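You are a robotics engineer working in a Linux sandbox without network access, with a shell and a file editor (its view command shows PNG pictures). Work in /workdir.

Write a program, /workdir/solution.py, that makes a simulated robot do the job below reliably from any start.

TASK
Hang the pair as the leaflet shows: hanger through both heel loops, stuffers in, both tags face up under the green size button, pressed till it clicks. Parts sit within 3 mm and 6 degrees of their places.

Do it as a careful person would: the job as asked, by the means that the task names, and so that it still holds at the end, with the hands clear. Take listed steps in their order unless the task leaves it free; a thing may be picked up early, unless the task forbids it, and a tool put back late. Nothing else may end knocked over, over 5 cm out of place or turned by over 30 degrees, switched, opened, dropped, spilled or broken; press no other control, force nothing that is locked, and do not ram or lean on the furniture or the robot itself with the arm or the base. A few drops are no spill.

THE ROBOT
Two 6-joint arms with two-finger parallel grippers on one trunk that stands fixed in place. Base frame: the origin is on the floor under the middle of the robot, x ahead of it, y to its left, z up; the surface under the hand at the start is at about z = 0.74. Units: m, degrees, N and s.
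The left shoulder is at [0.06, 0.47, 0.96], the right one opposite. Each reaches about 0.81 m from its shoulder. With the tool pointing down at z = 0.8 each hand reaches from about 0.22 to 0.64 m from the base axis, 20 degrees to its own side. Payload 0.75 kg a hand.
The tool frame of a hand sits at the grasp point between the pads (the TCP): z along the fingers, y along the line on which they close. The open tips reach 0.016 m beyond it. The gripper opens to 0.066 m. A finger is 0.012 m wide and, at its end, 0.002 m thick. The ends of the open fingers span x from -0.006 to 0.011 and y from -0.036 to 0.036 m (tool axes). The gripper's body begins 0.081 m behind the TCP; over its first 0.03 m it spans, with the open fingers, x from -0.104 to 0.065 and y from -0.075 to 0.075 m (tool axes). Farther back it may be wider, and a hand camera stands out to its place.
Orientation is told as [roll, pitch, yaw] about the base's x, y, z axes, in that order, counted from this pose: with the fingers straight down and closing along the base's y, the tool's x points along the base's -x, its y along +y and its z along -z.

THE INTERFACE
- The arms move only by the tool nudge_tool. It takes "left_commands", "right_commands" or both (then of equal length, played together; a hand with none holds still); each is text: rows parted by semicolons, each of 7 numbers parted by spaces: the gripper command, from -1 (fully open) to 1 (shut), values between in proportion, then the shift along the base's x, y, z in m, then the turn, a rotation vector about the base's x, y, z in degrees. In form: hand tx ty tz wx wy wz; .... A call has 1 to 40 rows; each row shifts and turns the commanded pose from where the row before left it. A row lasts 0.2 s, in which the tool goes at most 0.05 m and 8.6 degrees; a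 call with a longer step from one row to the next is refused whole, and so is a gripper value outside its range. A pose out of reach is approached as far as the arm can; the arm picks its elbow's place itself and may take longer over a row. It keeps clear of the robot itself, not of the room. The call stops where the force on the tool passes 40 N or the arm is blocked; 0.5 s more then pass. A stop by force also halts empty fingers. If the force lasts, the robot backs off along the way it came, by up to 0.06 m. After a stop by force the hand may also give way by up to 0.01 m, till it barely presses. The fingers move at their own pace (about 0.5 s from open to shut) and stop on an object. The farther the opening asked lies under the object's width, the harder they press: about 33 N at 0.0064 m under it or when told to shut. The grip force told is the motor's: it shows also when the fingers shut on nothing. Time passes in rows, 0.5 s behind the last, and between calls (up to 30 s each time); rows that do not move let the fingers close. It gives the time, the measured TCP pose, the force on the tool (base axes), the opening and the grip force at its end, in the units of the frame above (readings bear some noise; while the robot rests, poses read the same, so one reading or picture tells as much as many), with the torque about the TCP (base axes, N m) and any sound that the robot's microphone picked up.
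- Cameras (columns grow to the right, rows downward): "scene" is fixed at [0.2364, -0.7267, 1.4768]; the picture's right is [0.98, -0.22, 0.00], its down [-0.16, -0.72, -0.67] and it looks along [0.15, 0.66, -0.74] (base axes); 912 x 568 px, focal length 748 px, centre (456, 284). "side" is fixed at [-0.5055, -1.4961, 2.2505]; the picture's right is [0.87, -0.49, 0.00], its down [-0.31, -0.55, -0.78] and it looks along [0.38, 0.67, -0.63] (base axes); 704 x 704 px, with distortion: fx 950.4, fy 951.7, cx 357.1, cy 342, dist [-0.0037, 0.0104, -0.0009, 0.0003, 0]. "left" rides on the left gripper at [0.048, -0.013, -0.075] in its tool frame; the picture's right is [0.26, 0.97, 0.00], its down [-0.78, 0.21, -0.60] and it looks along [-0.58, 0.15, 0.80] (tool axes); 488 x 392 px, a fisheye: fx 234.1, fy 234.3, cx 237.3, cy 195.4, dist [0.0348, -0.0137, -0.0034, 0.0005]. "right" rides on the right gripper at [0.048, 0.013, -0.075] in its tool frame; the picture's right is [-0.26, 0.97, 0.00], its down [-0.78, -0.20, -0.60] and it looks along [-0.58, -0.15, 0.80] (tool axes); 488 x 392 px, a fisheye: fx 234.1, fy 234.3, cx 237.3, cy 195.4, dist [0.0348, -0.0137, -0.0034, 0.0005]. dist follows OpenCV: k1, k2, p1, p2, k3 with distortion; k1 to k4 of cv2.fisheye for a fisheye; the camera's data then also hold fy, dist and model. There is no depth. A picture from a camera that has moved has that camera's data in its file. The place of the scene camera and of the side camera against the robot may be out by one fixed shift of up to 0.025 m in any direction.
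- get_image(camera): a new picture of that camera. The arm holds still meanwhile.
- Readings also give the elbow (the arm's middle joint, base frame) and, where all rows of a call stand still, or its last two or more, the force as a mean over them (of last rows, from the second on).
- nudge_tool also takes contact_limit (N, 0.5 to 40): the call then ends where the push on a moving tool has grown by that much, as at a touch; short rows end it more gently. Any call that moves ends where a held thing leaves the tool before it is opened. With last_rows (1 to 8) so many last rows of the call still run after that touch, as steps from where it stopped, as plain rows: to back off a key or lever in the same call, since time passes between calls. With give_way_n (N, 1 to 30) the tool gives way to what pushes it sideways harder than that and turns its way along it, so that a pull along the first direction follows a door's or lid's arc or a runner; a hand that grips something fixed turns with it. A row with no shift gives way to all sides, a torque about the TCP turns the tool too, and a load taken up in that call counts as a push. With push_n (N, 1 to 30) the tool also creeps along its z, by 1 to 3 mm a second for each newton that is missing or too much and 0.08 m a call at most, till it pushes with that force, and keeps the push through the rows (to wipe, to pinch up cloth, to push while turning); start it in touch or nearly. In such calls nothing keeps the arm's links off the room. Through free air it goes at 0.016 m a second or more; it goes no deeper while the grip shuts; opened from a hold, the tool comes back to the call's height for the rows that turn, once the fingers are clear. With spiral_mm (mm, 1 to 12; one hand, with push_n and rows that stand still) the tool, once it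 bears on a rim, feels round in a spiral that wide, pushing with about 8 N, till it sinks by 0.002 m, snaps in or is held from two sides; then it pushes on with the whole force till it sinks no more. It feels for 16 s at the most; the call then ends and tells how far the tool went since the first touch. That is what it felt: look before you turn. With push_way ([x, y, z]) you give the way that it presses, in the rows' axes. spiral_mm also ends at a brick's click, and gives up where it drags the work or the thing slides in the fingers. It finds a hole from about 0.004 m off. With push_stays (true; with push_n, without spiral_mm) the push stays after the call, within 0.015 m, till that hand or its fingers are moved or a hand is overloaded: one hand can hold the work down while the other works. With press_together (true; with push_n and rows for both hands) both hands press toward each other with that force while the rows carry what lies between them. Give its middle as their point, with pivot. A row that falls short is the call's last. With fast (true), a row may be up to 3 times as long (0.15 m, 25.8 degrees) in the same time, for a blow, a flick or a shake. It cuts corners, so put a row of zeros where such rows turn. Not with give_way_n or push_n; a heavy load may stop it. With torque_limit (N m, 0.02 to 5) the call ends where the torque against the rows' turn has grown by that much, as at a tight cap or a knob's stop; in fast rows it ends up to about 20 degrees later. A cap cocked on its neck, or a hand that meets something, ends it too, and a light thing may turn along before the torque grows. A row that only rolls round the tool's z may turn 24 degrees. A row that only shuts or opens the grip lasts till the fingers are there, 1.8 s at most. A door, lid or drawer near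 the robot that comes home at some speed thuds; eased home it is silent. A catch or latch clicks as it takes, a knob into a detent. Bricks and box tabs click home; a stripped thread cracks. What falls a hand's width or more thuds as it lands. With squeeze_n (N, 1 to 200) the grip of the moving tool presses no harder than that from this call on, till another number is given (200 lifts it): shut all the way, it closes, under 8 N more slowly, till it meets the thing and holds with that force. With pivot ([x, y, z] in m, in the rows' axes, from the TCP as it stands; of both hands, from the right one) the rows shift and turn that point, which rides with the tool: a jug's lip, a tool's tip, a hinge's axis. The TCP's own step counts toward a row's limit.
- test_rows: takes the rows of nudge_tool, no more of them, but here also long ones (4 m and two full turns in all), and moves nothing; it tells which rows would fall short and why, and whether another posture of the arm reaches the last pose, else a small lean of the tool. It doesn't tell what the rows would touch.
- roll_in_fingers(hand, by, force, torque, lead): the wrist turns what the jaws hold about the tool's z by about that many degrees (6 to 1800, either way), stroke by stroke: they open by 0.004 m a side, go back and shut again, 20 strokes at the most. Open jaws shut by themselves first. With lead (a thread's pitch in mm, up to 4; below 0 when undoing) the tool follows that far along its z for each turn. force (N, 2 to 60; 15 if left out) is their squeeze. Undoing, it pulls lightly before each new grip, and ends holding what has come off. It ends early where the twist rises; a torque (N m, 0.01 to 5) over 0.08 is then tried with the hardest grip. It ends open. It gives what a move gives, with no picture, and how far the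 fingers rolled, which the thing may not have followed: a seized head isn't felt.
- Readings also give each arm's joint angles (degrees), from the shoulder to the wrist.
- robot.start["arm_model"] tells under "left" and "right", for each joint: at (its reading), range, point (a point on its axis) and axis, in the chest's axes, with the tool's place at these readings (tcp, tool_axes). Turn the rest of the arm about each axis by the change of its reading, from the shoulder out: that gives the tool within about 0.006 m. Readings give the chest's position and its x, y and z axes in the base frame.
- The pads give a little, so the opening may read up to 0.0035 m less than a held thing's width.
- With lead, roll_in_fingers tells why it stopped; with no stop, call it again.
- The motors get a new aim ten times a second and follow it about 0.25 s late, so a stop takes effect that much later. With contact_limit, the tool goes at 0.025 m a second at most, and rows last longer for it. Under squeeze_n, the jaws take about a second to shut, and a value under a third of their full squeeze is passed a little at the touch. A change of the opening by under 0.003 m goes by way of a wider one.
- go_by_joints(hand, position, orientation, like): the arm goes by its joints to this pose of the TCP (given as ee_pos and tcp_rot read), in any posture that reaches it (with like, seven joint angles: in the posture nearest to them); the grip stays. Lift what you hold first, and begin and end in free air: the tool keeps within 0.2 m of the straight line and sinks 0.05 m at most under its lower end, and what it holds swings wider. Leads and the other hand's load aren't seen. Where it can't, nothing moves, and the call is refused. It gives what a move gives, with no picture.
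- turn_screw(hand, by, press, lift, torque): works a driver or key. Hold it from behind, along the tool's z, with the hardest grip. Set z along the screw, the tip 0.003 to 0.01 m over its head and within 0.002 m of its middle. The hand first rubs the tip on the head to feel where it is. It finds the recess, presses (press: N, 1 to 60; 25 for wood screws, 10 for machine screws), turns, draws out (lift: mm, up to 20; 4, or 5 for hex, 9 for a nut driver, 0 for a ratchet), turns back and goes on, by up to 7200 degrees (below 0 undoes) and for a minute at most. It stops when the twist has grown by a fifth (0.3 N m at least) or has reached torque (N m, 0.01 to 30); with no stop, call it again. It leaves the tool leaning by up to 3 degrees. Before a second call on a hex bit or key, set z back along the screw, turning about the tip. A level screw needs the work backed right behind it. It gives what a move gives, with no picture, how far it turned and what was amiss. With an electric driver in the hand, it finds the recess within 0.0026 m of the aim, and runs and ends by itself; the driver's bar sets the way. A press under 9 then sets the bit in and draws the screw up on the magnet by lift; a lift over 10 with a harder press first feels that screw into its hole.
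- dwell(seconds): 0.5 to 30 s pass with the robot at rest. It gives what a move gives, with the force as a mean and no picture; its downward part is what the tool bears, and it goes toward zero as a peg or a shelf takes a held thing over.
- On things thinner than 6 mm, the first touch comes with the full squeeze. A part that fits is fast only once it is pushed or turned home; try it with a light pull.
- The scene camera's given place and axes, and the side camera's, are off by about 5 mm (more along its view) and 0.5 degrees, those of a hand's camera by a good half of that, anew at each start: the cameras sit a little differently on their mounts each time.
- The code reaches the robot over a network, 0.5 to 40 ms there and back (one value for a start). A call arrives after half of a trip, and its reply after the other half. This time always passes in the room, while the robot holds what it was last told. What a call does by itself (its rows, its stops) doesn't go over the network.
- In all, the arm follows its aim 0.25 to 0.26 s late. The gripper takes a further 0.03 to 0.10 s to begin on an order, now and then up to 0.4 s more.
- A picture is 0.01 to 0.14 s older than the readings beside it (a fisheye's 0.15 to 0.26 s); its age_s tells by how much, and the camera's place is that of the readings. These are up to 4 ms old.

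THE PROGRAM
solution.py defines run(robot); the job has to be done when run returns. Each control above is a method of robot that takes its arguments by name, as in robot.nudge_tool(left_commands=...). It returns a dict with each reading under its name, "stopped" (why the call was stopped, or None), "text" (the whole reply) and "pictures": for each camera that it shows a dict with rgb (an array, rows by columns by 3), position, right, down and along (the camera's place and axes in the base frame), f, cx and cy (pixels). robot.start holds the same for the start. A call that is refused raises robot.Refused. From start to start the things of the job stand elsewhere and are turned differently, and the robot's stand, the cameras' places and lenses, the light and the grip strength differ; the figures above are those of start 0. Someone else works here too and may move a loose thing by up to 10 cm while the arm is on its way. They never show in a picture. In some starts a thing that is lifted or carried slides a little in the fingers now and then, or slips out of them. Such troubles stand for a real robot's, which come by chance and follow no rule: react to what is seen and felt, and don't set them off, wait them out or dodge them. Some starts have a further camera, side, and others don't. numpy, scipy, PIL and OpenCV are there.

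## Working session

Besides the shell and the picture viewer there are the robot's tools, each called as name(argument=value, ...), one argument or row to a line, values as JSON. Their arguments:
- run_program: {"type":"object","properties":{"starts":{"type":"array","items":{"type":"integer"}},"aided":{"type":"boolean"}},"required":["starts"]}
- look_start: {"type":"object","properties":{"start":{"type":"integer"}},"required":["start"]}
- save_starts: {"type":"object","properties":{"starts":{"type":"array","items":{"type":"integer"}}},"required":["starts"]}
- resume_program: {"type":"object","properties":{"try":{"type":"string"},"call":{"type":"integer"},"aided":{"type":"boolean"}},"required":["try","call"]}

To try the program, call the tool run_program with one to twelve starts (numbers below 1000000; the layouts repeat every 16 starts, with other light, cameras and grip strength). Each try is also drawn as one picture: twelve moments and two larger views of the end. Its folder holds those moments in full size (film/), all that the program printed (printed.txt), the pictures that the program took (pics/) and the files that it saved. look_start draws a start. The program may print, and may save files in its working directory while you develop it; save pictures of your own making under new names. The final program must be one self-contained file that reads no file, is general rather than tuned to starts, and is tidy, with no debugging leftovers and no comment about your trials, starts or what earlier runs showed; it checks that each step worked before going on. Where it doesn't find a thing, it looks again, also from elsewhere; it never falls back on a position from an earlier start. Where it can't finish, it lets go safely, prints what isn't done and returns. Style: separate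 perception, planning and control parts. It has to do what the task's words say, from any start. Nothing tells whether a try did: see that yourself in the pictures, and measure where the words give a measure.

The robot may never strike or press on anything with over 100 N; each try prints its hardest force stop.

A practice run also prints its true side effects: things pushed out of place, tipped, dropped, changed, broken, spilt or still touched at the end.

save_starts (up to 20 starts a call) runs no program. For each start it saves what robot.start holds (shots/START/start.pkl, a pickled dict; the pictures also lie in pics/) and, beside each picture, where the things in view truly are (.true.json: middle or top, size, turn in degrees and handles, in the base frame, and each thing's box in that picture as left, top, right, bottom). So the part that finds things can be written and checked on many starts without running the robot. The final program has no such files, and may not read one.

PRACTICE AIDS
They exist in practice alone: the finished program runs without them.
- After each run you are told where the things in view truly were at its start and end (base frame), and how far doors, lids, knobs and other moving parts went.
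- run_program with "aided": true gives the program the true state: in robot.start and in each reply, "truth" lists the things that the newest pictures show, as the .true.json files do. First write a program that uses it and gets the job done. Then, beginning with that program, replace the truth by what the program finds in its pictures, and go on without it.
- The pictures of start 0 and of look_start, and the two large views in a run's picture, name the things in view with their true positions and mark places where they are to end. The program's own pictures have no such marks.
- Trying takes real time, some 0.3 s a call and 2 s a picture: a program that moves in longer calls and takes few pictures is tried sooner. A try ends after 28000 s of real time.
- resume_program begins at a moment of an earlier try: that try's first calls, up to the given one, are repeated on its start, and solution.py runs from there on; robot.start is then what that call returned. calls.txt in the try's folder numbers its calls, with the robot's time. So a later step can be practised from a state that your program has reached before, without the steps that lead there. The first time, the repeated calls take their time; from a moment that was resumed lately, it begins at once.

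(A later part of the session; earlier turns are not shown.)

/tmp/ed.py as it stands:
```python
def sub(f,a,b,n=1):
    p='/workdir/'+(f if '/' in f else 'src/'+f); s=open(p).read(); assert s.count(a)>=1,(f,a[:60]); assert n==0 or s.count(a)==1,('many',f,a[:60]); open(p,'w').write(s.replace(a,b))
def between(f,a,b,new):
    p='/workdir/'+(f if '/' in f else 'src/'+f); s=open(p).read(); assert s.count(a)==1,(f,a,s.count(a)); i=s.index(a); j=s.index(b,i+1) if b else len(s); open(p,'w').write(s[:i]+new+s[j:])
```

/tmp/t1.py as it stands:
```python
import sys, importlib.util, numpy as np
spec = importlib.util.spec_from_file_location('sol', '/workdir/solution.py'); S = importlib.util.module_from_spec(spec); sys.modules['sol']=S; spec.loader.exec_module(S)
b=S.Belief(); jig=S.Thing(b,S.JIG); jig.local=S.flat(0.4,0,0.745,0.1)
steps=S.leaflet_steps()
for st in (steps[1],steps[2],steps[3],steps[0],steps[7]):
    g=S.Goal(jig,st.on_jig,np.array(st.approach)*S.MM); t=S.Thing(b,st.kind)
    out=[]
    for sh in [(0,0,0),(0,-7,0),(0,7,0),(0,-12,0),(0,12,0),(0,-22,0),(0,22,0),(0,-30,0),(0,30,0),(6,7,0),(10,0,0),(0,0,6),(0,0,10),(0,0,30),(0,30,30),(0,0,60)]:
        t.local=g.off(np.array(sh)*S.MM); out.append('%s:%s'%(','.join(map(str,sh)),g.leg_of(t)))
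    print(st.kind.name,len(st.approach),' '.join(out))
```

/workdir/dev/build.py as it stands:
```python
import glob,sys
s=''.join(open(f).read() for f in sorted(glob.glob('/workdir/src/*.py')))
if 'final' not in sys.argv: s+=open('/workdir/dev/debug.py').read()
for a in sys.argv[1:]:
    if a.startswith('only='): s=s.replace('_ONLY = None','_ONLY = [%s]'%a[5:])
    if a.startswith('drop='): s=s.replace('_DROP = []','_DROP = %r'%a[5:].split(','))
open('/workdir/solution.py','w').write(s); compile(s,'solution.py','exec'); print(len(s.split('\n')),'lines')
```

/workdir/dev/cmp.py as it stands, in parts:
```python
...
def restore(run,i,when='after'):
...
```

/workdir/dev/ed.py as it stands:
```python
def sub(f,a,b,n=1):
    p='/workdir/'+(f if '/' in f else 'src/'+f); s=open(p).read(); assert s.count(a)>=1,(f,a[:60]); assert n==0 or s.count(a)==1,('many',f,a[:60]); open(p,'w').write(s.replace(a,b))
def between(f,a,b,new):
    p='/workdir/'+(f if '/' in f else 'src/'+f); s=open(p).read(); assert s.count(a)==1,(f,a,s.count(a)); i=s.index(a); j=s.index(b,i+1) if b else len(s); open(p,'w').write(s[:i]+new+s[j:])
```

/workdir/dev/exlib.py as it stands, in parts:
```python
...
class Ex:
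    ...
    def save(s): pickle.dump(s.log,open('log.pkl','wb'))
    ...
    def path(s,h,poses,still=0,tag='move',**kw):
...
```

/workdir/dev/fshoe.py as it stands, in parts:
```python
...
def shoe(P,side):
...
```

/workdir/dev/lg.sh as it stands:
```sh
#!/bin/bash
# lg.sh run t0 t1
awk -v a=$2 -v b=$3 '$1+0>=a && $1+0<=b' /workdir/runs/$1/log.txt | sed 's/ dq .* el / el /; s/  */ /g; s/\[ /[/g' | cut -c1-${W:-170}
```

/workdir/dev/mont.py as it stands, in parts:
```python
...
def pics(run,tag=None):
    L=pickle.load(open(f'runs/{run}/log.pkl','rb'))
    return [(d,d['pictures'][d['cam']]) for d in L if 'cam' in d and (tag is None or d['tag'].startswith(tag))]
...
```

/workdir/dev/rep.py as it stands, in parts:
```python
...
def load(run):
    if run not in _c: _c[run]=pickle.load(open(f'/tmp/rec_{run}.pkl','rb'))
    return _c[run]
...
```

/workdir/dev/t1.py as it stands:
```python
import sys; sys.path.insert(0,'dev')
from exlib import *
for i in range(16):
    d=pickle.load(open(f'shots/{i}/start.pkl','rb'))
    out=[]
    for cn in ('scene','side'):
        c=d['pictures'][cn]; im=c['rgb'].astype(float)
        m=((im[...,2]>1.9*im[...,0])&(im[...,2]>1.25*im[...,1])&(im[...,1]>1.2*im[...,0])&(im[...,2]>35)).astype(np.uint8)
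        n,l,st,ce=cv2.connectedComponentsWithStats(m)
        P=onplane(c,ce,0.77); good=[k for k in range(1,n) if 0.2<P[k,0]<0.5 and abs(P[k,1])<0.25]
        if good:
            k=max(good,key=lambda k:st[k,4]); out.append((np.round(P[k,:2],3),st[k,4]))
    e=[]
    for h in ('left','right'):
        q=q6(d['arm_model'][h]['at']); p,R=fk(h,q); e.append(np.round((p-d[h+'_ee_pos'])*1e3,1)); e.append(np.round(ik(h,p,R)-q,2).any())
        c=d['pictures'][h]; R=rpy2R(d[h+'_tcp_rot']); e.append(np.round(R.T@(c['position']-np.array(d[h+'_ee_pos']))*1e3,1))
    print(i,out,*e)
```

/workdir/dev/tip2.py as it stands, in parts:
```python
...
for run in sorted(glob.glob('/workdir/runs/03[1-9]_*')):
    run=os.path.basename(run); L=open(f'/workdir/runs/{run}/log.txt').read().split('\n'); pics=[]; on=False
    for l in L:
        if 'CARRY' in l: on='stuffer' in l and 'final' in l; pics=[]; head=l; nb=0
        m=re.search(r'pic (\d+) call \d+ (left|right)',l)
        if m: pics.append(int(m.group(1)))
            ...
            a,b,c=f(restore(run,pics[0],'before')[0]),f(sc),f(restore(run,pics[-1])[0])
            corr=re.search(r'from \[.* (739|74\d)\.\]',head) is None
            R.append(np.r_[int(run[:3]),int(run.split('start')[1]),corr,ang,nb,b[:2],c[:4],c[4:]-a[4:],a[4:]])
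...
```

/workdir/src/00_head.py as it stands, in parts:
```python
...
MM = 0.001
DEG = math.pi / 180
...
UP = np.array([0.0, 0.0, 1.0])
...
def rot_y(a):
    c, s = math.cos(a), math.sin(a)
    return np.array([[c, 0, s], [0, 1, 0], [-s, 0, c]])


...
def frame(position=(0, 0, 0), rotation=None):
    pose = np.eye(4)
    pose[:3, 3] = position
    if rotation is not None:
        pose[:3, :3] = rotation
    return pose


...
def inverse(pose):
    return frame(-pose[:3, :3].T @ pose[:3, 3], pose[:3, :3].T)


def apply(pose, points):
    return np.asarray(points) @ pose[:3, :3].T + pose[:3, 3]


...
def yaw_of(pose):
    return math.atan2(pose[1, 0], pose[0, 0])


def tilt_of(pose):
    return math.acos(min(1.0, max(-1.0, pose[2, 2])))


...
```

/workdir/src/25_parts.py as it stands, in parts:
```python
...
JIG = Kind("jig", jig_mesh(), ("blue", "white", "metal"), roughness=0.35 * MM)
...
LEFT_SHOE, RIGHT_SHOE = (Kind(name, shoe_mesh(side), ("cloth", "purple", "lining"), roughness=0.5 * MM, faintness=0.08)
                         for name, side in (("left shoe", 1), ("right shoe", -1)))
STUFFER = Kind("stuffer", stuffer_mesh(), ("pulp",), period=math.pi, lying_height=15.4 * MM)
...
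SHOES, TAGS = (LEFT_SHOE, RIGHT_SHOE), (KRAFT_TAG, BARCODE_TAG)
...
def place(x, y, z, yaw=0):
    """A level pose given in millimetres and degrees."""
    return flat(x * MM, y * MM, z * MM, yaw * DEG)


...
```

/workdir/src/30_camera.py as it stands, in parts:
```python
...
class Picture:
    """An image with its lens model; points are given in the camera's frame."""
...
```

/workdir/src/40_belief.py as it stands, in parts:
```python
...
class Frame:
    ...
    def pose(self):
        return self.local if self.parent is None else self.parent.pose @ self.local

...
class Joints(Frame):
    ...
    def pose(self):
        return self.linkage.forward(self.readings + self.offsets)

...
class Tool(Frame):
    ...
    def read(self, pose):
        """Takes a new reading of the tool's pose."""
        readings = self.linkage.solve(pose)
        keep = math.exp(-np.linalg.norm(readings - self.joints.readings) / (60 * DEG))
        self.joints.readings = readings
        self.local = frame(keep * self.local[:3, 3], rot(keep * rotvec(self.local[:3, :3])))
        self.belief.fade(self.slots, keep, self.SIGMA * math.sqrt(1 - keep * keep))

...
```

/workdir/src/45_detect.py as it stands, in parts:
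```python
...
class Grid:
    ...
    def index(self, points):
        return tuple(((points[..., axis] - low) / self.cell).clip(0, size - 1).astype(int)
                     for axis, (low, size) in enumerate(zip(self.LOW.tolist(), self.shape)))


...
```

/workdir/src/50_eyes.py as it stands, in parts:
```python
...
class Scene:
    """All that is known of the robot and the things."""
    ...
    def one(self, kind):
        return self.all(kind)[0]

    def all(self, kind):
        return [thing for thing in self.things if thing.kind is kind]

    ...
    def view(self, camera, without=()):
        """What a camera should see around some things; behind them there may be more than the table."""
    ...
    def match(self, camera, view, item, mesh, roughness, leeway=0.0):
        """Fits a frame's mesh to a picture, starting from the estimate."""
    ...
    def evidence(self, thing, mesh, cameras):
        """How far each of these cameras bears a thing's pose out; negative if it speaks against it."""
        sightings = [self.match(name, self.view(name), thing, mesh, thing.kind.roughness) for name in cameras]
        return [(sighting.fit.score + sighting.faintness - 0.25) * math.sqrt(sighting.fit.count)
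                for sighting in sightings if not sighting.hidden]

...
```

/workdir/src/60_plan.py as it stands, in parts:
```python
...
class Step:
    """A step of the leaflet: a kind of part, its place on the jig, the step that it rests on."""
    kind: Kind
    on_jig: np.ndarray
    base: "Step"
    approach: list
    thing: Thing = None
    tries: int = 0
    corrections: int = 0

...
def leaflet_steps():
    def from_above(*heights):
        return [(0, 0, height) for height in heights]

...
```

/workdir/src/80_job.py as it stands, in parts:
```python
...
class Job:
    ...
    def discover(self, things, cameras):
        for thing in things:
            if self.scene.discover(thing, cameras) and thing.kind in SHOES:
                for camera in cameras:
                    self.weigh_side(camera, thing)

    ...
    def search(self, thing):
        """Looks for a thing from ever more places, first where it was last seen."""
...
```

```bash
cd /workdir && dev/lg.sh 035_start1035 139 184 | cut -c1-200 | grep -v " mv " | head -50
```

```text
 139.2 pic 33 call 87 right 0.1s lef:0.56/218/4 stu:0.46/45/0 *gre:0.71/69/1
 139.2 PLACED green button 0.6 mm 0.0 0.4 deg [0.66 0.24 0.01]
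 139.2 pic 34 call 88 scene 0.3s rig:0.61/230/2 lef:0.62/260/0 res:0.29/92/1 jig:-0.42/1/0! stu:0.51/80/1 bar:-0.27/4/0! kra:0.46/89/0 gre:0.49/29/0
 139.2 CARRY left shoe right final tip [64. 0. 48.] lean 20b roll 0 cost 2.1 from [437. -320. 740.] -60 to [401. -53. 740.] 0 call 88
 148.9 pic 35 call 91 right 0.6s rig:0.59/260/9 jig:0.53/108/3 han:-0.23/6/0! stu:0.53/78/1 *lef:0.00/260/6!!
 148.9 pic 36 call 92 scene 0.4s rig:0.56/260/1 lef:0.04/260/1!! jig:0.69/135/1 han:0.65/88/0 stu:0.58/80/1 gre:0.55/31/0
 148.9 pic 37 call 93 side 0.5s res:0.47/256/1 jig:0.70/260/1 rig:0.67/260/2 han:0.66/160/0 lef:-0.01/260/1!! kra:0.58/191/0 bar:0.72/167/0 stu:0.48/76/1 stu:0.34/41/0 re
 148.9 discover left shoe ['scene', 'side', 'right'] True [428. -351. 753.] -63 tilt 0
 148.9 SETBACK left shoe : the left shoe has moved
 154.2 pic 38 call 95 scene 0.3s lef:0.04/260/5!! rig:0.57/260/1 jig:0.68/162/0 han:0.71/122/0 stu:0.56/80/1 gre:0.61/41/0
 154.2 pic 39 call 96 side 0.2s res:0.47/257/1 jig:0.69/260/1 rig:0.66/260/1 han:0.66/161/0 lef:0.60/260/0 kra:0.58/191/0 bar:0.72/168/0 stu:0.48/76/1 stu:0.50/41/0 red:0
 154.2 CARRY left shoe right final tip [64. 0. 48.] lean 21b roll -5 cost 2.3 from [429. -352. 752.] -63 to [401. -53. 740.] 0 call 96
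 157.3 pic 40 call 98 right 0.3s rig:0.62/260/4 jig:0.53/84/1 han:-0.27/4/0! stu:0.53/71/1 *lef:0.23/260/27
 160.7 pic 41 call 100 right 0.1s rig:0.51/94/0 stu:0.62/55/2 *lef:0.15/260/10!!
 160.7 pic 42 call 101 scene 0.2s lef:0.65/260/15 rig:0.56/260/1 jig:0.68/120/1 han:0.64/63/0 stu:0.55/68/1
 160.7 steered [-4.26 10.71 2.11] [-0.75 -0.1 1.08]
 160.7 SETBACK left shoe : the left shoe has moved
 163.2 pic 43 call 103 scene 0.2s lef:0.61/260/4 rig:0.57/260/1 jig:0.68/163/0 han:0.70/119/0 stu:0.56/80/1 gre:0.61/41/0
 163.2 CARRY left shoe right final tip [64. 0. 48.] lean 25b roll 0 cost 2.2 from [431. -379. 745.] -62 to [400. -53. 740.] 0 call 103
 165.9 pic 44 call 105 right 0.2s rig:0.57/162/1 stu:0.58/53/0 *lef:0.62/260/17
 169.1 pic 45 call 107 right 0.1s rig:0.50/67/1 stu:0.48/28/0 *lef:0.57/260/4
 169.1 steered [-0.67 -0.29 1.03] [0.13 0.69 0.2 ]
 172.9 pic 46 call 110 right 0.1s rig:0.49/26/0 *lef:0.46/239/1
 172.9 steered [0.39 -0.53 -0.11] [-0.38 0.41 -0.26]
 174.2 shut 25 gap 54.4 20.8
 174.2 pic 47 call 112 right 0.2s *lef:0.44/214/0 rig:-0.20/8/0!
 174.2 in hand [-0.82 0.22 -0.28] [0.55 0.17 0.12] gap 54.4
 176.2 BRINGFAIL the left shoe has slipped
 176.2 SETBACK left shoe : the left shoe has slipped
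 176.2 UNLOAD left shoe
 176.9 TEXT stopped in row 1 (right hand): the held thing left the tool; the commanded pose is now the measured one []
 177.6 UNLOADFAIL the right arm was stopped: stopped in row 1 (right hand): the held thing left the tool; the commanded pose is now the measured one
 178.4 UNLOAD left shoe
 179.3 shut 25 gap 0.1 16.8
 183.5 pic 48 call 121 right 0.1s rig:0.55/117/1 stu:0.66/52/0
 183.5 pic 49 call 122 scene 0.2s rig:0.56/260/1 jig:0.68/132/1 han:0.65/75/0 stu:0.57/80/1 gre:0.62/41/0
 183.5 pic 50 call 123 side 0.3s res:0.46/260/0 jig:0.69/260/1 rig:0.67/260/1 han:0.64/161/1 kra:0.58/191/0 bar:0.73/169/0 stu:0.47/76/1 stu:0.47/42/0 red:0.68/33/0 yel:0
 183.5 discover left shoe ['right', 'scene', 'side'] True [437. -368. 740.] -63 tilt 1
```

```bash
cd /workdir/dev && cat cmp.py | head -40; cat det.py | head -40; grep -n "GOOD_MATCH\|SURE_MATCH" ../src/[0-3]*.py
```

```text
from tl import *
def restore(run,i,when='after'):
    d=pickle.load(open(f'/workdir/runs/{run}/st/{i:03d}.pkl','rb')); st=d[when]
    n=int(run.split('start')[1].split('_')[0])
    base=shot(n%16); base=dict(base); P=dict(base['pictures'])
    if 'side' in st['cams'] and 'side' not in P: P['side']=P['scene']
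    base['pictures']={c:P[c] for c in ['left','right']+[c for c in st['cams'] if c not in HANDS]}
    sc=Scene(base); K={k.name:k for k in [v for v in S.__dict__.values() if isinstance(v,Kind)]+OTHER_BUTTONS}
    fr=sc.belief.frames
    for f,x in zip(fr,st['frames']):
        for k,v in x.items():
            if k=='parent': f.parent=None if v is None else fr[v]
            elif k=='kind':
                if v: f.kind=K[v]
            else: setattr(f,k,v)
    sc.belief.covariance=st['cov'].copy()
    a=sc.table.bare; un=lambda b: np.unpackbits(b)[:a.size].reshape(a.shape)
    sc.table.bare=un(st['bare']).astype(bool)
    sc.table.strange=[(e,un(c)) for e,c in st['strange']] if isinstance(st['strange'],list) else [(np.array([0,0,2.]),un(st['strange']))]
    sc.table.plain=(cv2.dilate(np.uint8(sc.table.support()), np.ones((11, 11))) > 0) & (sc.table.heights() == TABLE_Z)
    data=dict(d['data']); data['rgb']=cv2.imdecode(data['rgb'],1); pic=Picture(data); sc.pictures[d['camera']]=pic
    return sc,d,pic
def overlay(sc,cam,scale=2,things=None):
    pic=sc.pictures[cam]; im=cv2.resize(pic.rgb,None,fx=scale,fy=scale,interpolation=cv2.INTER_CUBIC)
    for t in things or sc.things:
        if not t.found: continue
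        v=sc.view(cam,[t]); P=inverse(sc.cameras[cam].pose)@t.pose
        try: o=v.outline(t.kind.mesh,P)
        except Exception as e: continue
        if not len(o): continue
        o.scan(4); r,wt=o.matches(P,1.3)
        for p,w in zip((o.pixels+.5)*scale-.5,wt): cv2.circle(im,(int(p[0]*16),int(p[1]*16)),16,(255,255,0) if w>0.3 else (255,0,0),-1,cv2.LINE_AA,4)
    return im
if __name__=='__main__':
    run=sys.argv[1]
    if sys.argv[2]=='v':
        ims=[]
        for i in sys.argv[3:]:
            raw=i.endswith('r'); sc,d,pic=restore(run,int(i.rstrip('r')))
            s=2 if d['camera'] in HANDS else 1.07 if d['camera']=='scene' else 1.1
from tl import *
def survey(n,cams=None):
    st=shot(n); sc=Scene(st); allc=[c for c in sc.cameras if c not in HANDS]+list(HANDS); cams=[c for c in (cams or allc) if c in allc]
    for c in allc: sc.take_in(c,Picture(st['pictures'][c]))
    sc.map_table(allc)
    for t in [t for t in sc.things if t.parent is None]:
        if sc.discover(t,cams) and t.kind in SHOES:
            for c in cams: sc.weigh_side(c,t)
    return sc,cams
def judge(sc,n):
    T=truth(n); out=[]
    for t in sc.things:
        if t.kind is JIG:
            if not t.found: out.append('MISS jig')
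            continue
        c=[x for x in T if x['name']==NAME[t.name]]
        if not t.found: out.append('MISS '+t.name); continue
        m=apply(t.pose,[CEN.get(NAME[t.name],0)*MM,0,0])
        if not c: out.append('UNSEEN '+t.name); continue
        x=min(c,key=lambda x:np.linalg.norm(np.array(x['centre'][:2])-m[:2]))
        d=np.linalg.norm(np.array(x['centre'][:2])-m[:2]); a=abs(wrap(yaw_of(t.pose)-(x['yaw']+90)*DEG,t.kind.period))/DEG
        if d>.02 or (a>10 and t.kind is not STUFFER): out.append('FALSE %s %.0fmm %.0fdeg'%(t.name,d/MM,a))
    return out
if __name__=='__main__':
    cams=os.environ.get('CAMS'); cams=cams and cams.split(',')
    for n in map(int,sys.argv[1:]):
        t0=time.process_time(); sc,cs=survey(n,cams)
        print(n,n%16,'%.0fs'%(time.process_time()-t0),np.round(sc.cameras['scene'].pose[:3,3],2),'L%s'%np.round([t.leftness for t in sc.things if t.kind in SHOES]),judge(sc,n),flush=True)
../src/30_camera.py:204:GOOD_MATCH, SURE_MATCH = 0.27, 0.45
../src/30_camera.py:330:        if best.merit > SURE_MATCH:
```

```bash
cd /workdir/dev && cat > redisc.py <<'EOF'
# redisc.py: replay every 'discover' of a moved/fallen thing in the given runs with the present code
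from cmp import *
import re
def replay(run, verbose=False):
    L=open(f'/workdir/runs/{run}/log.txt').read().split('\n'); last={}; lastpic=0; out=[]
    for k,l in enumerate(L):
        m=re.search(r'pic (\d+) call \d+ (\w+)',l)
        if m: last[m.group(2)]=lastpic=int(m.group(1))
        m=re.search(r"discover (.*) (\[.*\]) (True|False) \[(.*)\] (\S+) tilt (\S+)",l)
        if m and lastpic>2 and float(l.split()[0])>30 and 'pic' in L[k-1]:
            name,cams=m.group(1),eval(m.group(2)); old=np.array(m.group(4).split(),float)
            if not all(c in last for c in cams): continue
            sc=restore(run,lastpic)[0]
            for c in cams:
                d=pickle.load(open(f'/workdir/runs/{run}/st/{last[c]:03d}.pkl','rb')); data=dict(d['data']); data['rgb']=cv2.imdecode(data['rgb'],1); sc.pictures[c]=Picture(data)
            cand=[t for t in sc.things if t.name==name]
            t=min(cand,key=lambda t:np.linalg.norm(t.pose[:3,3]/MM-old)+(0 if not t.found else 20))
            if not t.found: t.leads=[(t.parent,t.local)]
            if verbose:
                ev=sc.evidence
                def e2(thing,mesh,cameras):
                    r=ev(thing,mesh,cameras); ss=[sc.match(n,sc.view(n),thing,mesh,thing.kind.roughness).fit for n in cameras]
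                    print('    cand',np.round(thing.pose[:3,3]/MM),np.round(r,1),[(round(f.score,2),round(f.surprise)) for f in ss]); return r
                sc.evidence=e2
            r=sc.discover(t,cams)
            print(run,l.split()[0],name,cams,'was',m.group(3),old,m.group(5),m.group(6),'now',r,np.round(t.pose[:3,3]/MM),'%.0f'%(yaw_of(t.pose)/DEG),'%.0f'%(tilt_of(t.pose)/DEG),flush=True)
if __name__=='__main__':
    for run in sys.argv[1:]: replay(os.path.basename(run), bool(os.environ.get('V')))
EOF
V=1 python redisc.py ../runs/035_start1035 ../runs/035_start1026 ../runs/035_start1031
```

```text
    cand [ 428. -350.  753.] [6.8 6.9 0.8] [(np.float64(0.63), 77), (np.float64(0.64), 0), (np.float64(0.24), 38)]
035_start1035 148.9 left shoe ['scene', 'side', 'right'] was True [ 428. -351.  753.] -63 0 now True [ 428. -351.  753.] -63 0
    cand [ 435. -369.  741.] [7.3 7.8 6.9] [(np.float64(0.64), 0), (np.float64(0.69), 0), (np.float64(0.64), 1)]
035_start1035 183.5 left shoe ['right', 'scene', 'side'] was True [ 437. -368.  740.] -63 1 now True [ 437. -368.  740.] -63 1
    cand [ 667. -386.  739.] [6.8 7.  3.5] [(np.float64(0.67), 1), (np.float64(0.67), 1), (np.float64(0.52), 4)]
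035_start1026 91.6 left shoe ['scene', 'side', 'right'] was True [ 670. -386.  740.] -164 0 now True [ 670. -386.  740.] -164 0
    cand [ 292. -136.  741.] [2.5 5.9 4.7] [(np.float64(0.59), 0), (np.float64(0.57), 0), (np.float64(0.5), 0)]
035_start1031 123.7 left shoe ['scene', 'side', 'left'] was True [ 292. -135.  740.] -67 0 now True [ 292. -135.  740.] -67 0
```

```bash
cd /workdir/dev && ls -d ../runs/*/st | wc -l; R=$(for d in ../runs/02[5-9]_* ../runs/03*_*; do [ -d $d/st ] && echo $d; done); (timeout 550 python redisc.py $R > /tmp/rd0.txt 2>&1); wc -l /tmp/rd0.txt; tail -3 /tmp/rd0.txt
```

```text
111
206 /tmp/rd0.txt
029_start33 308.0 hanger ['left'] was False [428. 121. 740.] 3 0 now True [430. 215. 746.] 10 25
029_start33 320.1 hanger ['right'] was False [428. 121. 740.] 3 0 now True [426. 209. 751.] 10 26
029_start33 324.5 hanger ['right'] was False [428. 121. 740.] 3 0 now False [428. 121. 740.] 3 0
```

```bash
cd /workdir && cat > /tmp/e3.py <<'EOF'
import sys; sys.path.insert(0,'/workdir/dev')
from ed import *
between('50_eyes.py', '    def evidence(self, thing, mesh, cameras):', '    def discover(self', '''    def evidence(self, thing, mesh, cameras):
        """How far each of these cameras bears a thing's pose out; negative if it speaks against it,
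        as it does by showing the thing somewhat elsewhere."""
        sightings = [self.match(name, self.view(name), thing, mesh, thing.kind.roughness) for name in cameras]
        return [(sighting.fit.score * min(1, 16 / max(sighting.fit.surprise, 1)) + sighting.faintness - 0.25)
                * math.sqrt(sighting.fit.count) for sighting in sightings if not sighting.hidden]

''')
EOF
python /tmp/e3.py; cat dev/tl.py | head -20; python dev/build.py; cd dev; sed -i 's/if m and lastpic>2 and/if m and m.group(3)=="True" and lastpic>2 and/' redisc.py; V=1 python redisc.py ../runs/035_start1035;  R=$(for d in ../runs/02[5-9]_* ../runs/03*_*; do [ -d $d/st ] && echo $d; done); (timeout 500 python redisc.py $R > /tmp/rd1.txt 2>&1); python - <<'EOF'
import re,numpy as np
old={l.split(' was ')[0]:l for l in open('/tmp/rd0.txt') if ' was ' in l}
n=0
for l in open('/tmp/rd1.txt'):
    if ' was ' not in l: print(l[:200]); continue
    n+=1
    m=re.search(r'was (\w+) \[(.*?)\] (\S+) (\S+) now (\w+) \[(.*?)\] (\S+) (\S+)',l); a=np.array(m.group(2).split(),float); b=np.array(m.group(6).split(),float)
    if m.group(5)!='True' or np.linalg.norm(a-b)>3:
        o=old.get(l.split(' was ')[0]); print(l.strip(), '| base', o.split(' now ')[1].strip() if o else None)
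print(n)
EOF
```

```text
import sys,time,pickle,json,glob; sys.path.insert(0,'/workdir/dev')
import lib
S=lib.load('98'); globals().update({k:v for k,v in S.__dict__.items() if not k.startswith('__')})
from mont import pics,montage
np.set_printoptions(suppress=True,linewidth=200,precision=2)
def shot(n): return pickle.load(open(f'/workdir/shots/{n}/start.pkl','rb'))
def truth(n):
    T={}
    for f in glob.glob(f'/workdir/shots/{n}/pics/*.true.json'):
        for t in json.load(open(f))['things']: T[t['name'],tuple(t['centre'])]=t
    return list(T.values())
CEN={'light blue trainer':82.3,'studded hanger':-25.7,'kraft tag':-19.9,'barcode tag':-19.9}
NAME={'left shoe':'light blue trainer','right shoe':'light blue trainer','hanger':'studded hanger','kraft tag':'kraft tag','barcode tag':'barcode tag','stuffer':'pulp stuffer','rest':'tag rest','green button':'green size button','yellow button':'yellow size button','red button':'red size button'}
def tpose(t): return flat(*t['centre'][:2],t['foot_top_z'][0],(t['yaw']+90)*DEG)@flat(-CEN.get(t['name'],0)*MM,0)
def draw(scene,cam,pic,things=None,scale=1.5,crop=None):
    im=cv2.resize(pic.rgb,None,fx=scale,fy=scale,interpolation=cv2.INTER_CUBIC)
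    for t in things or scene.things:
        if not t.found: continue
        v=scene.view(cam,pic,[t]); P=inverse(scene.cameras[cam].pose)@t.pose
        try: o=v.outline(t.kind.mesh,P)
2981 lines
    cand [ 428. -350.  753.] [-1.2  6.9 -1.5] [(np.float64(0.63), 77), (np.float64(0.64), 0), (np.float64(0.24), 38)]
    cand [ 435. -377.  740.] [7.7 6.9 5.7] [(np.float64(0.68), 0), (np.float64(0.64), 0), (np.float64(0.55), 1)]
035_start1035 148.9 left shoe ['scene', 'side', 'right'] was True [ 428. -351.  753.] -63 0 now True [ 435. -375.  740.] -62 0
    cand [ 435. -369.  741.] [7.3 7.8 6.9] [(np.float64(0.64), 0), (np.float64(0.69), 0), (np.float64(0.64), 1)]
035_start1035 183.5 left shoe ['right', 'scene', 'side'] was True [ 437. -368.  740.] -63 1 now True [ 437. -368.  740.] -63 1
028_start23 190.1 left shoe ['scene', 'side'] was True [ 424. -212.  737.] -6 1 now True [ 421. -209.  737.] -7 0 | base True [ 421. -209.  737.] -7 0
029_start31 181.2 hanger ['left', 'scene', 'side'] was True [471. 266. 746.] -46 8 now True [473. 267. 740.] -44 4 | base True [473. 267. 740.] -44 4
029_start32 52.1 hanger ['left', 'scene', 'side'] was True [357. 254. 743.] -8 11 now True [357. 258. 743.] -8 11 | base True [357. 258. 743.] -8 11
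029_start33 65.6 kraft tag ['side', 'scene'] was True [686. 522. 740.] 93 0 now False [398. 196. 762.] 9 0 | base False [398. 196. 762.] 9 0
031_start40 256.1 stuffer ['right', 'scene', 'side'] was True [ 439. -195.  739.] 105 1 now True [ 439. -196.  744.] 95 1 | base None
032_start50 430.5 left shoe ['right', 'scene', 'side'] was True [566. -70. 739.] -21 0 now True [564. -70. 742.] -21 0 | base None
032_start50 1199.8 stuffer ['scene', 'side', 'right'] was True [337.  19. 755.] 0 90 now True [429.  45. 740.] 123 1 | base None
032_start50 1465.5 stuffer ['left'] was True [427. 561. 755.] 90 90 now False [305.  -9. 756.] 177 93 | base None
032_start50 1596.8 stuffer ['left'] was True [425. 561. 755.] 90 90 now False [417. 571. 757.] 90 91 | base None
032_start52 415.9 stuffer ['right', 'scene', 'side'] was True [249. -18. 749.] -3 21 now True [264. -29. 738.] 3 4 | base None
032_start52 559.1 stuffer ['scene', 'side', 'right'] was True [412.  43. 755.] 148 90 now True [421. -69. 807.] 31 81 | base None
032_start52 624.7 stuffer ['left'] was True [196.  -6. 755.] 1 90 now True [305.  59. 761.] 94 100 | base None
032_start54 192.0 left shoe ['right', 'scene', 'side'] was True [ 222. -374.  740.] -38 0 now True [ 225. -377.  747.] -37 6 | base None
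034_start1015 146.5 left shoe ['left', 'scene', 'side'] was True [236. -42. 743.] -63 1 now True [237. -42. 740.] -63 0 | base None
035_start1035 148.9 left shoe ['scene', 'side', 'right'] was True [ 428. -351.  753.] -63 0 now True [ 435. -375.  740.] -62 0 | base None
108
```

```bash
cd /workdir/dev && cat >> /tmp/old_ev.py <<'EOF'
import sys; sys.path.insert(0,'/workdir/dev')
from redisc import *
def evidence(self, thing, mesh, cameras):
    sightings = [self.match(name, self.view(name), thing, mesh, thing.kind.roughness) for name in cameras]
    return [(s.fit.score + s.faintness - 0.25) * math.sqrt(s.fit.count) for s in sightings if not s.hidden]
Scene.evidence=evidence
for run in sys.argv[1:]: replay(run)
EOF
timeout 500 python /tmp/old_ev.py 031_start40 032_start50 032_start52 032_start54 > /tmp/rd2.txt; python - <<'EOF'
old={l.split(' was ')[0]:l for l in open('/tmp/rd2.txt') if ' was ' in l}
n=0
for l in open('/tmp/rd1.txt'):
    o=old.get(l.split(' was ')[0])
    if o:
        n+=1
        if o!=l: print(l.strip(),'| old',o.split(' now ')[1].strip())
print(n)
EOF
```

```text
32
```

```bash
cd /workdir/dev && cat > tip3.py <<'EOF'
from cmp import *
import re
R=[]
for run in sorted(glob.glob('/workdir/runs/03[3-9]_*')+glob.glob('/workdir/runs/04*_*')):
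    run=os.path.basename(run); L=open(f'/workdir/runs/{run}/log.txt').read().split('\n'); pics=[]; on=False
    for l in L:
        if 'CARRY' in l: on='stuffer' in l and 'final' in l; pics=[]; head=l; nb=0
        m=re.search(r'pic (\d+) call \d+ (left|right)',l)
        if m: pics.append(int(m.group(1)))
        if 'brought' in l: nb+=1
        if on and 'PLACED' in l:
            on=False
            sc,d,_=restore(run,pics[-2]); i=d['watched'][0]; t=sc.things[i]
            if not t.held: continue
            sh=min((sc.one(k) for k in SHOES),key=lambda s:np.linalg.norm(s.middle-t.middle)); sd=1 if sh.kind is LEFT_SHOE else -1; j=sc.things.index(sh)
            def f(sc):
                P=inverse(sc.things[j].pose)@sc.things[i].pose
                return np.r_[P[:2,3]/MM*(1,sd),apply(P,t.kind.mesh.centre)[:2]/MM*(1,sd),P[:2,2]/DEG*(1,sd)]
            def g(sc):
                Q=inverse(sc.one(JIG).pose@place(18.3,42.7*sd,0))@sc.things[j].pose
                return apply(Q,[.047,0,0])[:2]/MM*(1,sd)-(47,0)
            s0,s1=restore(run,pics[0],'before')[0],restore(run,pics[-1])[0]
            corr=re.search(r'from \[.* (739|74\d)\.\]',head) is None
            R.append(np.r_[int(run[:3]),int(run.split('start')[1]),sd,corr,nb,f(sc),f(s1),g(s0),g(s1)-g(s0)])
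R=np.array(R); np.save('/tmp/tip3.npy',R)
EOF
python tip3.py; python - <<'EOF'
import numpy as np
np.set_printoptions(suppress=True,linewidth=200,precision=1)
R=np.load('/tmp/tip3.npy'); R=R[np.argsort(R[:,8])]
print('run start side corr | held foot y, mid y, roll | after: foot x y, mid x y, roll | shoe pushed')
for r in R: print('%2d %4d %2d %d | %4.1f %4.1f %4.1f  x %4.1f %4.1f| %4.1f %4.1f  %4.1f %4.1f  %4.1f | %4.1f %4.1f'%(r[0],r[1],r[2],r[3],r[6],r[8],r[10],r[5],r[7],r[11],r[12],r[13],r[14],r[16],r[19],r[20]))
EOF
```

```text
run start side corr | held foot y, mid y, roll | after: foot x y, mid x y, roll | shoe pushed
34 1023 -1 0 | -1.8 -1.7  0.0  x 46.5 47.5| 46.2 -1.8  47.1 -2.3  -0.8 | -4.0 -1.3
34 1015 -1 1 | -1.7 -1.3  0.7  x 46.0 47.2| 46.1 -1.5  47.0 -1.8  -0.6 | -0.3  0.4
33 1009 -1 0 | -1.0 -1.2 -0.4  x 46.8 47.6| 46.5 -1.3  47.6 -1.8  -0.9 |  0.1 -0.6
34 1013 -1 1 | -1.0 -1.2 -0.4  x 47.7 48.4| 48.1 -0.8  48.9 -1.7  -1.7 |  0.1 -0.1
33 1001  1 1 | -1.1 -1.0  0.1  x 47.3 48.3| 45.7 -1.4  47.3 -0.0   2.4 | -0.0 -0.2
34 1022 -1 0 | -1.1 -1.0  0.1  x 46.2 47.1| 46.2 -1.3  47.2 -1.7  -0.8 | -0.5 -0.2
35 1026 -1 0 | -1.2 -0.9  0.6  x 46.5 47.7| 46.1 -1.7  47.0 -2.1  -0.6 |  0.4  0.6
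34 1024  1 1 | -0.7 -0.9 -0.3  x 45.7 46.5| 46.2 -0.4  47.4  0.6   1.8 | -0.0  0.4
35 1033 -1 0 | -0.5 -0.8 -0.5  x 46.5 47.3| 46.1 -0.4  47.2  0.3   1.4 |  0.7  0.4
33 1002 -1 0 | -0.9 -0.8  0.2  x 47.2 48.0| 46.9 -0.5  47.7  0.3   1.3 |  0.7  0.2
33 1012 -1 0 | -0.5 -0.7 -0.2  x 47.3 48.2| 46.3  0.1  47.2  0.6   0.9 | -0.4 -0.3
35 1029 -1 0 | -0.6 -0.6 -0.0  x 46.9 47.9| 46.5 -0.2  47.6  0.9   1.9 |  0.3 -0.2
34 1018 -1 0 | -0.7 -0.6  0.1  x 46.3 47.3| 46.2 -0.2  47.1  0.5   1.2 |  0.7  0.3
35 1025  1 0 | -0.5 -0.6 -0.2  x 45.2 46.5| 45.7 -0.9  46.7 -1.8  -1.5 |  0.2  0.3
34 1021  1 0 | -0.6 -0.5  0.0  x 46.2 47.1| 46.8 -0.8  47.6 -1.6  -1.4 |  0.3 -0.2
35 1035 -1 0 | -0.3 -0.5 -0.3  x 47.9 48.9| 47.8 -0.4  48.7 -1.6  -2.3 | -0.6 -0.5
34 1021 -1 0 | -0.6 -0.5  0.2  x 47.3 48.2| 46.7  0.5  47.7  0.6   0.3 |  0.1 -1.4
33 1006 -1 0 | -0.3 -0.5 -0.3  x 46.7 47.6| 46.5 -0.7  47.6 -1.6  -1.5 | -0.0 -0.3
33 1005 -1 0 | -0.4 -0.4  0.0  x 48.6 49.4| 48.9 -0.1  49.7  0.2   0.6 |  0.7 -1.9
33 1001 -1 0 | -0.8 -0.4  0.8  x 47.0 47.9| 47.0 -0.5  47.8  0.3   1.4 |  0.7  0.2
35 1028 -1 0 | -0.3 -0.3 -0.1  x 47.7 48.4| 47.7 -0.8  48.6 -1.8  -2.0 | -0.8 -0.4
33 1009  1 0 | -0.7 -0.3  0.6  x 46.1 47.0| 46.9 -0.6  47.6 -1.6  -1.8 | -0.7  0.1
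33 1007  1 0 | -0.1 -0.3 -0.4  x 47.5 48.1| 47.0 -1.0  47.9 -1.7  -1.2 | -0.1  0.6
35 1031  1 0 | -0.2 -0.3 -0.1  x 45.7 46.5| 46.9 -0.4  47.6 -1.6  -2.2 |  1.2  0.9
35 1030  1 0 | -0.7 -0.3  0.7  x 47.6 48.7| 47.5 -0.6  48.5  0.5   1.9 | -0.6 -0.2
35 1025 -1 0 |  0.0 -0.3 -0.5  x 46.9 47.9| 47.2 -1.0  48.1 -1.9  -1.7 |  0.3  0.1
34 1018 -1 1 | -0.9 -0.2  1.3  x 46.4 47.0| 46.5 -1.2  47.8 -2.0  -1.4 |  0.3  0.0
33 1012  1 0 | -0.3 -0.2  0.1  x 47.2 48.3| 47.7  0.3  48.7  1.4   1.9 | -0.0 -0.5
33 1010 -1 1 | -0.3 -0.2  0.2  x 45.6 46.4| 46.2  0.9  47.0  1.0   0.2 | -0.7 -0.1
34 1020  1 1 | -0.5 -0.1  0.6  x 47.5 48.8| 47.2 -0.3  48.3  1.0   2.3 | -1.7  0.5
35 1032  1 0 | -0.2 -0.1  0.1  x 46.5 47.5| 47.2  0.3  48.2  1.5   2.3 |  0.3  0.3
35 1035  1 0 | -0.2 -0.1  0.2  x 48.1 49.1| 48.2  0.1  49.0  1.4   2.2 | -0.8  0.9
33 1007 -1 0 | -0.1 -0.1  0.0  x 48.0 48.4| 47.5 -0.1  48.6 -1.2  -1.9 | -0.4 -0.2
34 1017  1 0 | -0.1  0.0  0.2  x 46.3 47.0| 45.7 -0.8  46.7 -0.5   0.6 | -0.3  0.2
35 1032 -1 0 |  0.3  0.0 -0.5  x 46.3 47.4| 46.2  0.2  47.2  0.8   1.0 | -0.1  0.2
35 1019 -1 0 | -0.1  0.0  0.3  x 46.6 47.6| 46.8 -0.1  47.8  0.8   1.6 |  0.6  0.7
33 1010  1 0 |  0.1  0.1 -0.0  x 47.2 48.1| 45.9  0.1  47.0  0.9   1.5 |  0.1 -0.1
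34 1018  1 0 | -0.1  0.1  0.3  x 45.9 47.6| 46.3  0.4  47.4  1.4   1.8 | -0.6  0.2
35 1030 -1 0 |  0.4  0.1 -0.5  x 47.1 48.1| 46.9 -1.0  47.8 -1.9  -1.6 | -0.1 -0.3
35 1031 -1 0 | -0.1  0.2  0.5  x 45.3 46.1| 45.3 -0.3  46.2 -1.5  -2.1 |  0.9  0.0
34 1013 -1 0 | -0.1  0.2  0.5  x 47.1 48.2| 46.2  2.3  47.4  2.4   0.0 | -1.6  0.8
33 1005  1 0 | -0.1  0.2  0.5  x 46.6 47.5| 47.0 -0.5  47.8  0.6   1.9 |  0.0  0.0
34 1017 -1 0 |  0.1  0.2  0.3  x 45.7 46.5| 45.0 -0.1  46.4  0.7   1.3 |  0.8  1.1
35 1019  1 0 |  0.3  0.3 -0.0  x 46.1 47.6| 46.3  0.4  47.3  1.3   1.7 |  0.3  0.1
33 1011 -1 0 |  0.5  0.4 -0.2  x 47.5 48.2| 47.3  0.0  48.1 -1.3  -2.3 | -0.6 -0.4
34 1016  1 0 |  0.2  0.4  0.4  x 47.2 48.1| 46.8 -0.3  47.8  0.8   2.0 | -0.6  0.3
33 1002  1 0 |  0.7  0.4 -0.4  x 45.8 46.9| 45.7  0.7  46.6  1.7   1.8 |  0.0  0.9
35 1034 -1 0 |  0.5  0.5  0.1  x 46.3 47.4| 46.4  0.2  47.5  1.0   1.5 |  0.5  0.9
33 1001  1 0 |  0.1  0.5  0.8  x 47.9 48.6| 48.5  0.0  49.4  1.3   2.4 |  0.0  2.3
35 1027 -1 0 |  0.8  0.6 -0.5  x 46.6 47.7| 46.6  0.6  47.6  1.3   1.3 | -0.4 -0.6
34 1013  1 1 |  0.2  0.6  0.7  x 45.8 46.2| 45.8  0.1  46.8 -1.1  -2.0 | -1.1  0.4
34 1015 -1 0 |  0.8  0.6 -0.4  x 45.7 46.5| 49.5  2.9  50.4  2.9  -0.0 |  0.3  1.5
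34 1024 -1 0 |  0.9  0.6 -0.5  x 46.6 47.6| 46.7  0.4  47.7  1.0   1.2 |  0.1 -0.3
33 1004  1 0 |  0.6  0.6  0.1  x 46.9 47.9| 46.5  0.7  47.6  1.6   1.6 | -1.0  0.4
34 1013 -1 1 | -0.0  0.7  1.2  x 48.1 49.0| 47.9 -0.5  48.9  0.8   2.3 | -0.0  0.8
34 1014 -1 0 |  0.8  0.7 -0.1  x 47.1 47.9| 47.1  0.8  47.8  1.5   1.4 |  0.2 -0.2
35 1027  1 0 |  0.5  0.7  0.4  x 47.7 49.0| 47.5  0.8  48.5  1.8   1.8 | -0.8  0.1
34 1023  1 0 |  1.1  0.8 -0.6  x 45.6 46.3| 45.4  1.1  46.5  2.1   1.9 | -1.3  0.7
33 1006  1 0 |  0.7  0.8  0.2  x 46.3 47.2| 46.5  0.5  47.7  1.5   1.8 |  0.2 -0.2
35 1028  1 0 |  0.8  0.8  0.1  x 46.4 47.7| 47.4  1.0  48.3  2.0   1.8 | -0.1  0.0
34 1014  1 0 |  0.6  0.9  0.4  x 46.5 47.6| 46.8  0.5  47.7  1.5   1.8 | -1.3  0.5
34 1020 -1 0 |  1.0  0.9 -0.2  x 47.0 48.1| 47.4  0.2  48.4 -0.8  -1.8 | -0.4 -0.6
34 1015  1 0 |  0.9  0.9  0.1  x 47.0 47.7| 46.9  0.7  47.7  1.4   1.2 |  1.0  0.8
34 1022  1 0 |  0.6  0.9  0.5  x 46.7 47.8| 46.8  1.4  47.5  1.9   0.9 | -2.6  0.3
33 1011  1 0 |  0.6  1.0  0.6  x 47.0 48.0| 46.7  0.8  47.7  1.8   1.8 | -0.4 -0.2
34 1013  1 0 |  0.7  1.0  0.6  x 45.6 46.9| 44.7  1.4  45.5  1.9   0.8 | -0.1  0.2
35 1026  1 0 |  0.8  1.1  0.4  x 46.0 47.1| 44.9 -0.5  45.7 -1.2  -1.2 | -0.2 -0.3
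35 1033  1 0 |  1.6  1.1 -1.0  x 47.6 47.9| 46.5  1.7  47.9  2.2   0.9 | -0.4 -0.0
34 1020  1 1 |  0.8  1.1  0.6  x 46.2 48.0| 46.3  1.4  47.5  2.0   1.1 |  0.1  0.8
33 1010 -1 0 |  1.6  1.2 -0.7  x 46.5 47.4| 46.7  1.2  47.3  1.8   1.1 |  0.7  1.6
33 1004 -1 0 |  1.2  1.2 -0.1  x 47.7 48.2| 47.2  1.0  48.2  1.7   1.2 | -0.3 -0.9
34 1020  1 0 |  0.9  1.2  0.7  x 47.1 48.3| 46.5  1.4  47.5  2.3   1.5 | -1.0  0.8
35 1029  1 0 |  1.3  1.4  0.2  x 45.8 47.4| 45.1  1.4  46.2  2.0   1.0 |  0.5  0.3
34 1019  1 0 |  1.3  1.4  0.3  x 45.8 46.6| 47.1  2.0  47.8  2.3   0.6 | -0.6  0.4
35 1034  1 0 |  1.6  1.4 -0.3  x 47.3 48.3| 46.6  1.4  47.7  2.1   1.3 | -1.2  0.2
34 1016 -1 0 |  1.9  1.5 -0.7  x 46.5 47.5| 46.7  1.8  47.7  2.1   0.4 | -0.7 -0.4
34 1024  1 0 |  1.5  1.6  0.2  x 46.1 47.0| 46.1  1.2  47.6  2.2   1.7 |  0.0  1.1
34 1019  1 1 |  1.4  1.6  0.4  x 48.2 48.2| 46.2 -3.1  47.0 -3.2  -0.2 | -5.9 -3.4
```

```bash
cd /workdir && cat > /tmp/e4.py <<'EOF'
import sys; sys.path.insert(0,'/workdir/dev')
from ed import *
between('60_plan.py', '    shoes = [Step(kind, place(18.3', '    return [hanger, *shoes', '''    threading = np.array([(2.3, 30, 82), (2.3, 30, 30), (2.3, 29, 1), (2.3, 14, 1), (2.1, 0, 1)])
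    shoes = [Step(kind, place(18, 42.7 * side, 0), None, threading * (1, side, 1))
             for kind, side in zip(SHOES, (1, -1))]
    stuffing = np.array([(1, -1.5, 76), (1, -1.5, 56), (0.7, -0.2, 10)])
    stuffers = [Step(STUFFER, shoe.on_jig @ place(46.5, 0.5 * side, 23.3) @ frame((0, 0, 0), rot_y(1.6 * DEG)), shoe,
                     stuffing * (1, side, 1)) for shoe, side in zip(shoes, (1, -1))]
''')
EOF
python /tmp/e4.py; awk 'length>120' src/*.py; python dev/build.py; grep -n "approach" src/60_plan.py | head -30
```

```text
2981 lines
309:    approach: np.ndarray = field(default_factory=lambda: np.array([(0, 0, 20), (0, 0, 4)]) * MM)
321:        entry = self.approach[0] * (1, 1, 0)
327:        return [Goal(self.base, self.local @ flat(0, 0, 0, 2 * math.pi * k / count), self.approach)
342:        shift, beyond = self.shift_of(thing), -0.6 * self.approach[0] * (1, 1, 0)
343:        corners = np.vstack([self.approach, np.zeros(3), beyond])
351:        return len(self.approach) - (not shift[2] < 4 * MM < self.approach[-1, 2])
369:    approach: list
385:        return Goal(scene.one(JIG), self.on_jig, np.array(self.approach) * MM)
396:        return Goal(base, local, planned.approach)
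```

```bash
cd /workdir && cat > /tmp/e5.py <<'EOF'
import sys; sys.path.insert(0,'/workdir/dev')
from ed import *
sub('60_plan.py','    approach: list\n','    approach: np.ndarray\n')
sub('60_plan.py','self.on_jig, np.array(self.approach) * MM)','self.on_jig, self.approach * MM)')
sub('60_plan.py','''        return [(0, 0, height) for height in heights]''','''        return np.outer(heights, UP)''')
sub('60_plan.py','''    """A step of the leaflet: a kind of part, its place on the jig, the step that it rests on."""''','''    """A step of the leaflet: a kind of part, its place on the jig, the step that it rests on, and the
    shifts in millimetres by way of which it comes in."""''')
EOF
python /tmp/e5.py; python dev/build.py; python /tmp/t1.py; df -h /workdir | tail -1; du -sh runs
```

```text
2982 lines
left shoe 5 0,0,0:4 0,-7,0:4 0,7,0:4 0,-12,0:5 0,12,0:3 0,-22,0:5 0,22,0:2 0,-30,0:None 0,30,0:2 6,7,0:3 10,0,0:3 0,0,6:4 0,0,10:None 0,0,30:None 0,30,30:1 0,0,60:None
right shoe 5 0,0,0:4 0,-7,0:4 0,7,0:4 0,-12,0:3 0,12,0:5 0,-22,0:2 0,22,0:5 0,-30,0:2 0,30,0:None 6,7,0:5 10,0,0:3 0,0,6:4 0,0,10:None 0,0,30:None 0,30,30:None 0,0,60:None
stuffer 3 0,0,0:3 0,-7,0:3 0,7,0:3 0,-12,0:None 0,12,0:None 0,-22,0:None 0,22,0:None 0,-30,0:None 0,30,0:None 6,7,0:3 10,0,0:None 0,0,6:2 0,0,10:2 0,0,30:1 0,30,30:None 0,0,60:1
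hanger 2 0,0,0:2 0,-7,0:2 0,7,0:2 0,-12,0:None 0,12,0:None 0,-22,0:None 0,22,0:None 0,-30,0:None 0,30,0:None 6,7,0:None 10,0,0:None 0,0,6:1 0,0,10:1 0,0,30:1 0,30,30:None 0,0,60:None
green button 2 0,0,0:2 0,-7,0:2 0,7,0:2 0,-12,0:None 0,12,0:None 0,-22,0:None 0,22,0:None 0,-30,0:None 0,30,0:None 6,7,0:None 10,0,0:None 0,0,6:1 0,0,10:1 0,0,30:1 0,30,30:None 0,0,60:None
/dev/vda        252G   18G   65G  21% /
14G	runs
```

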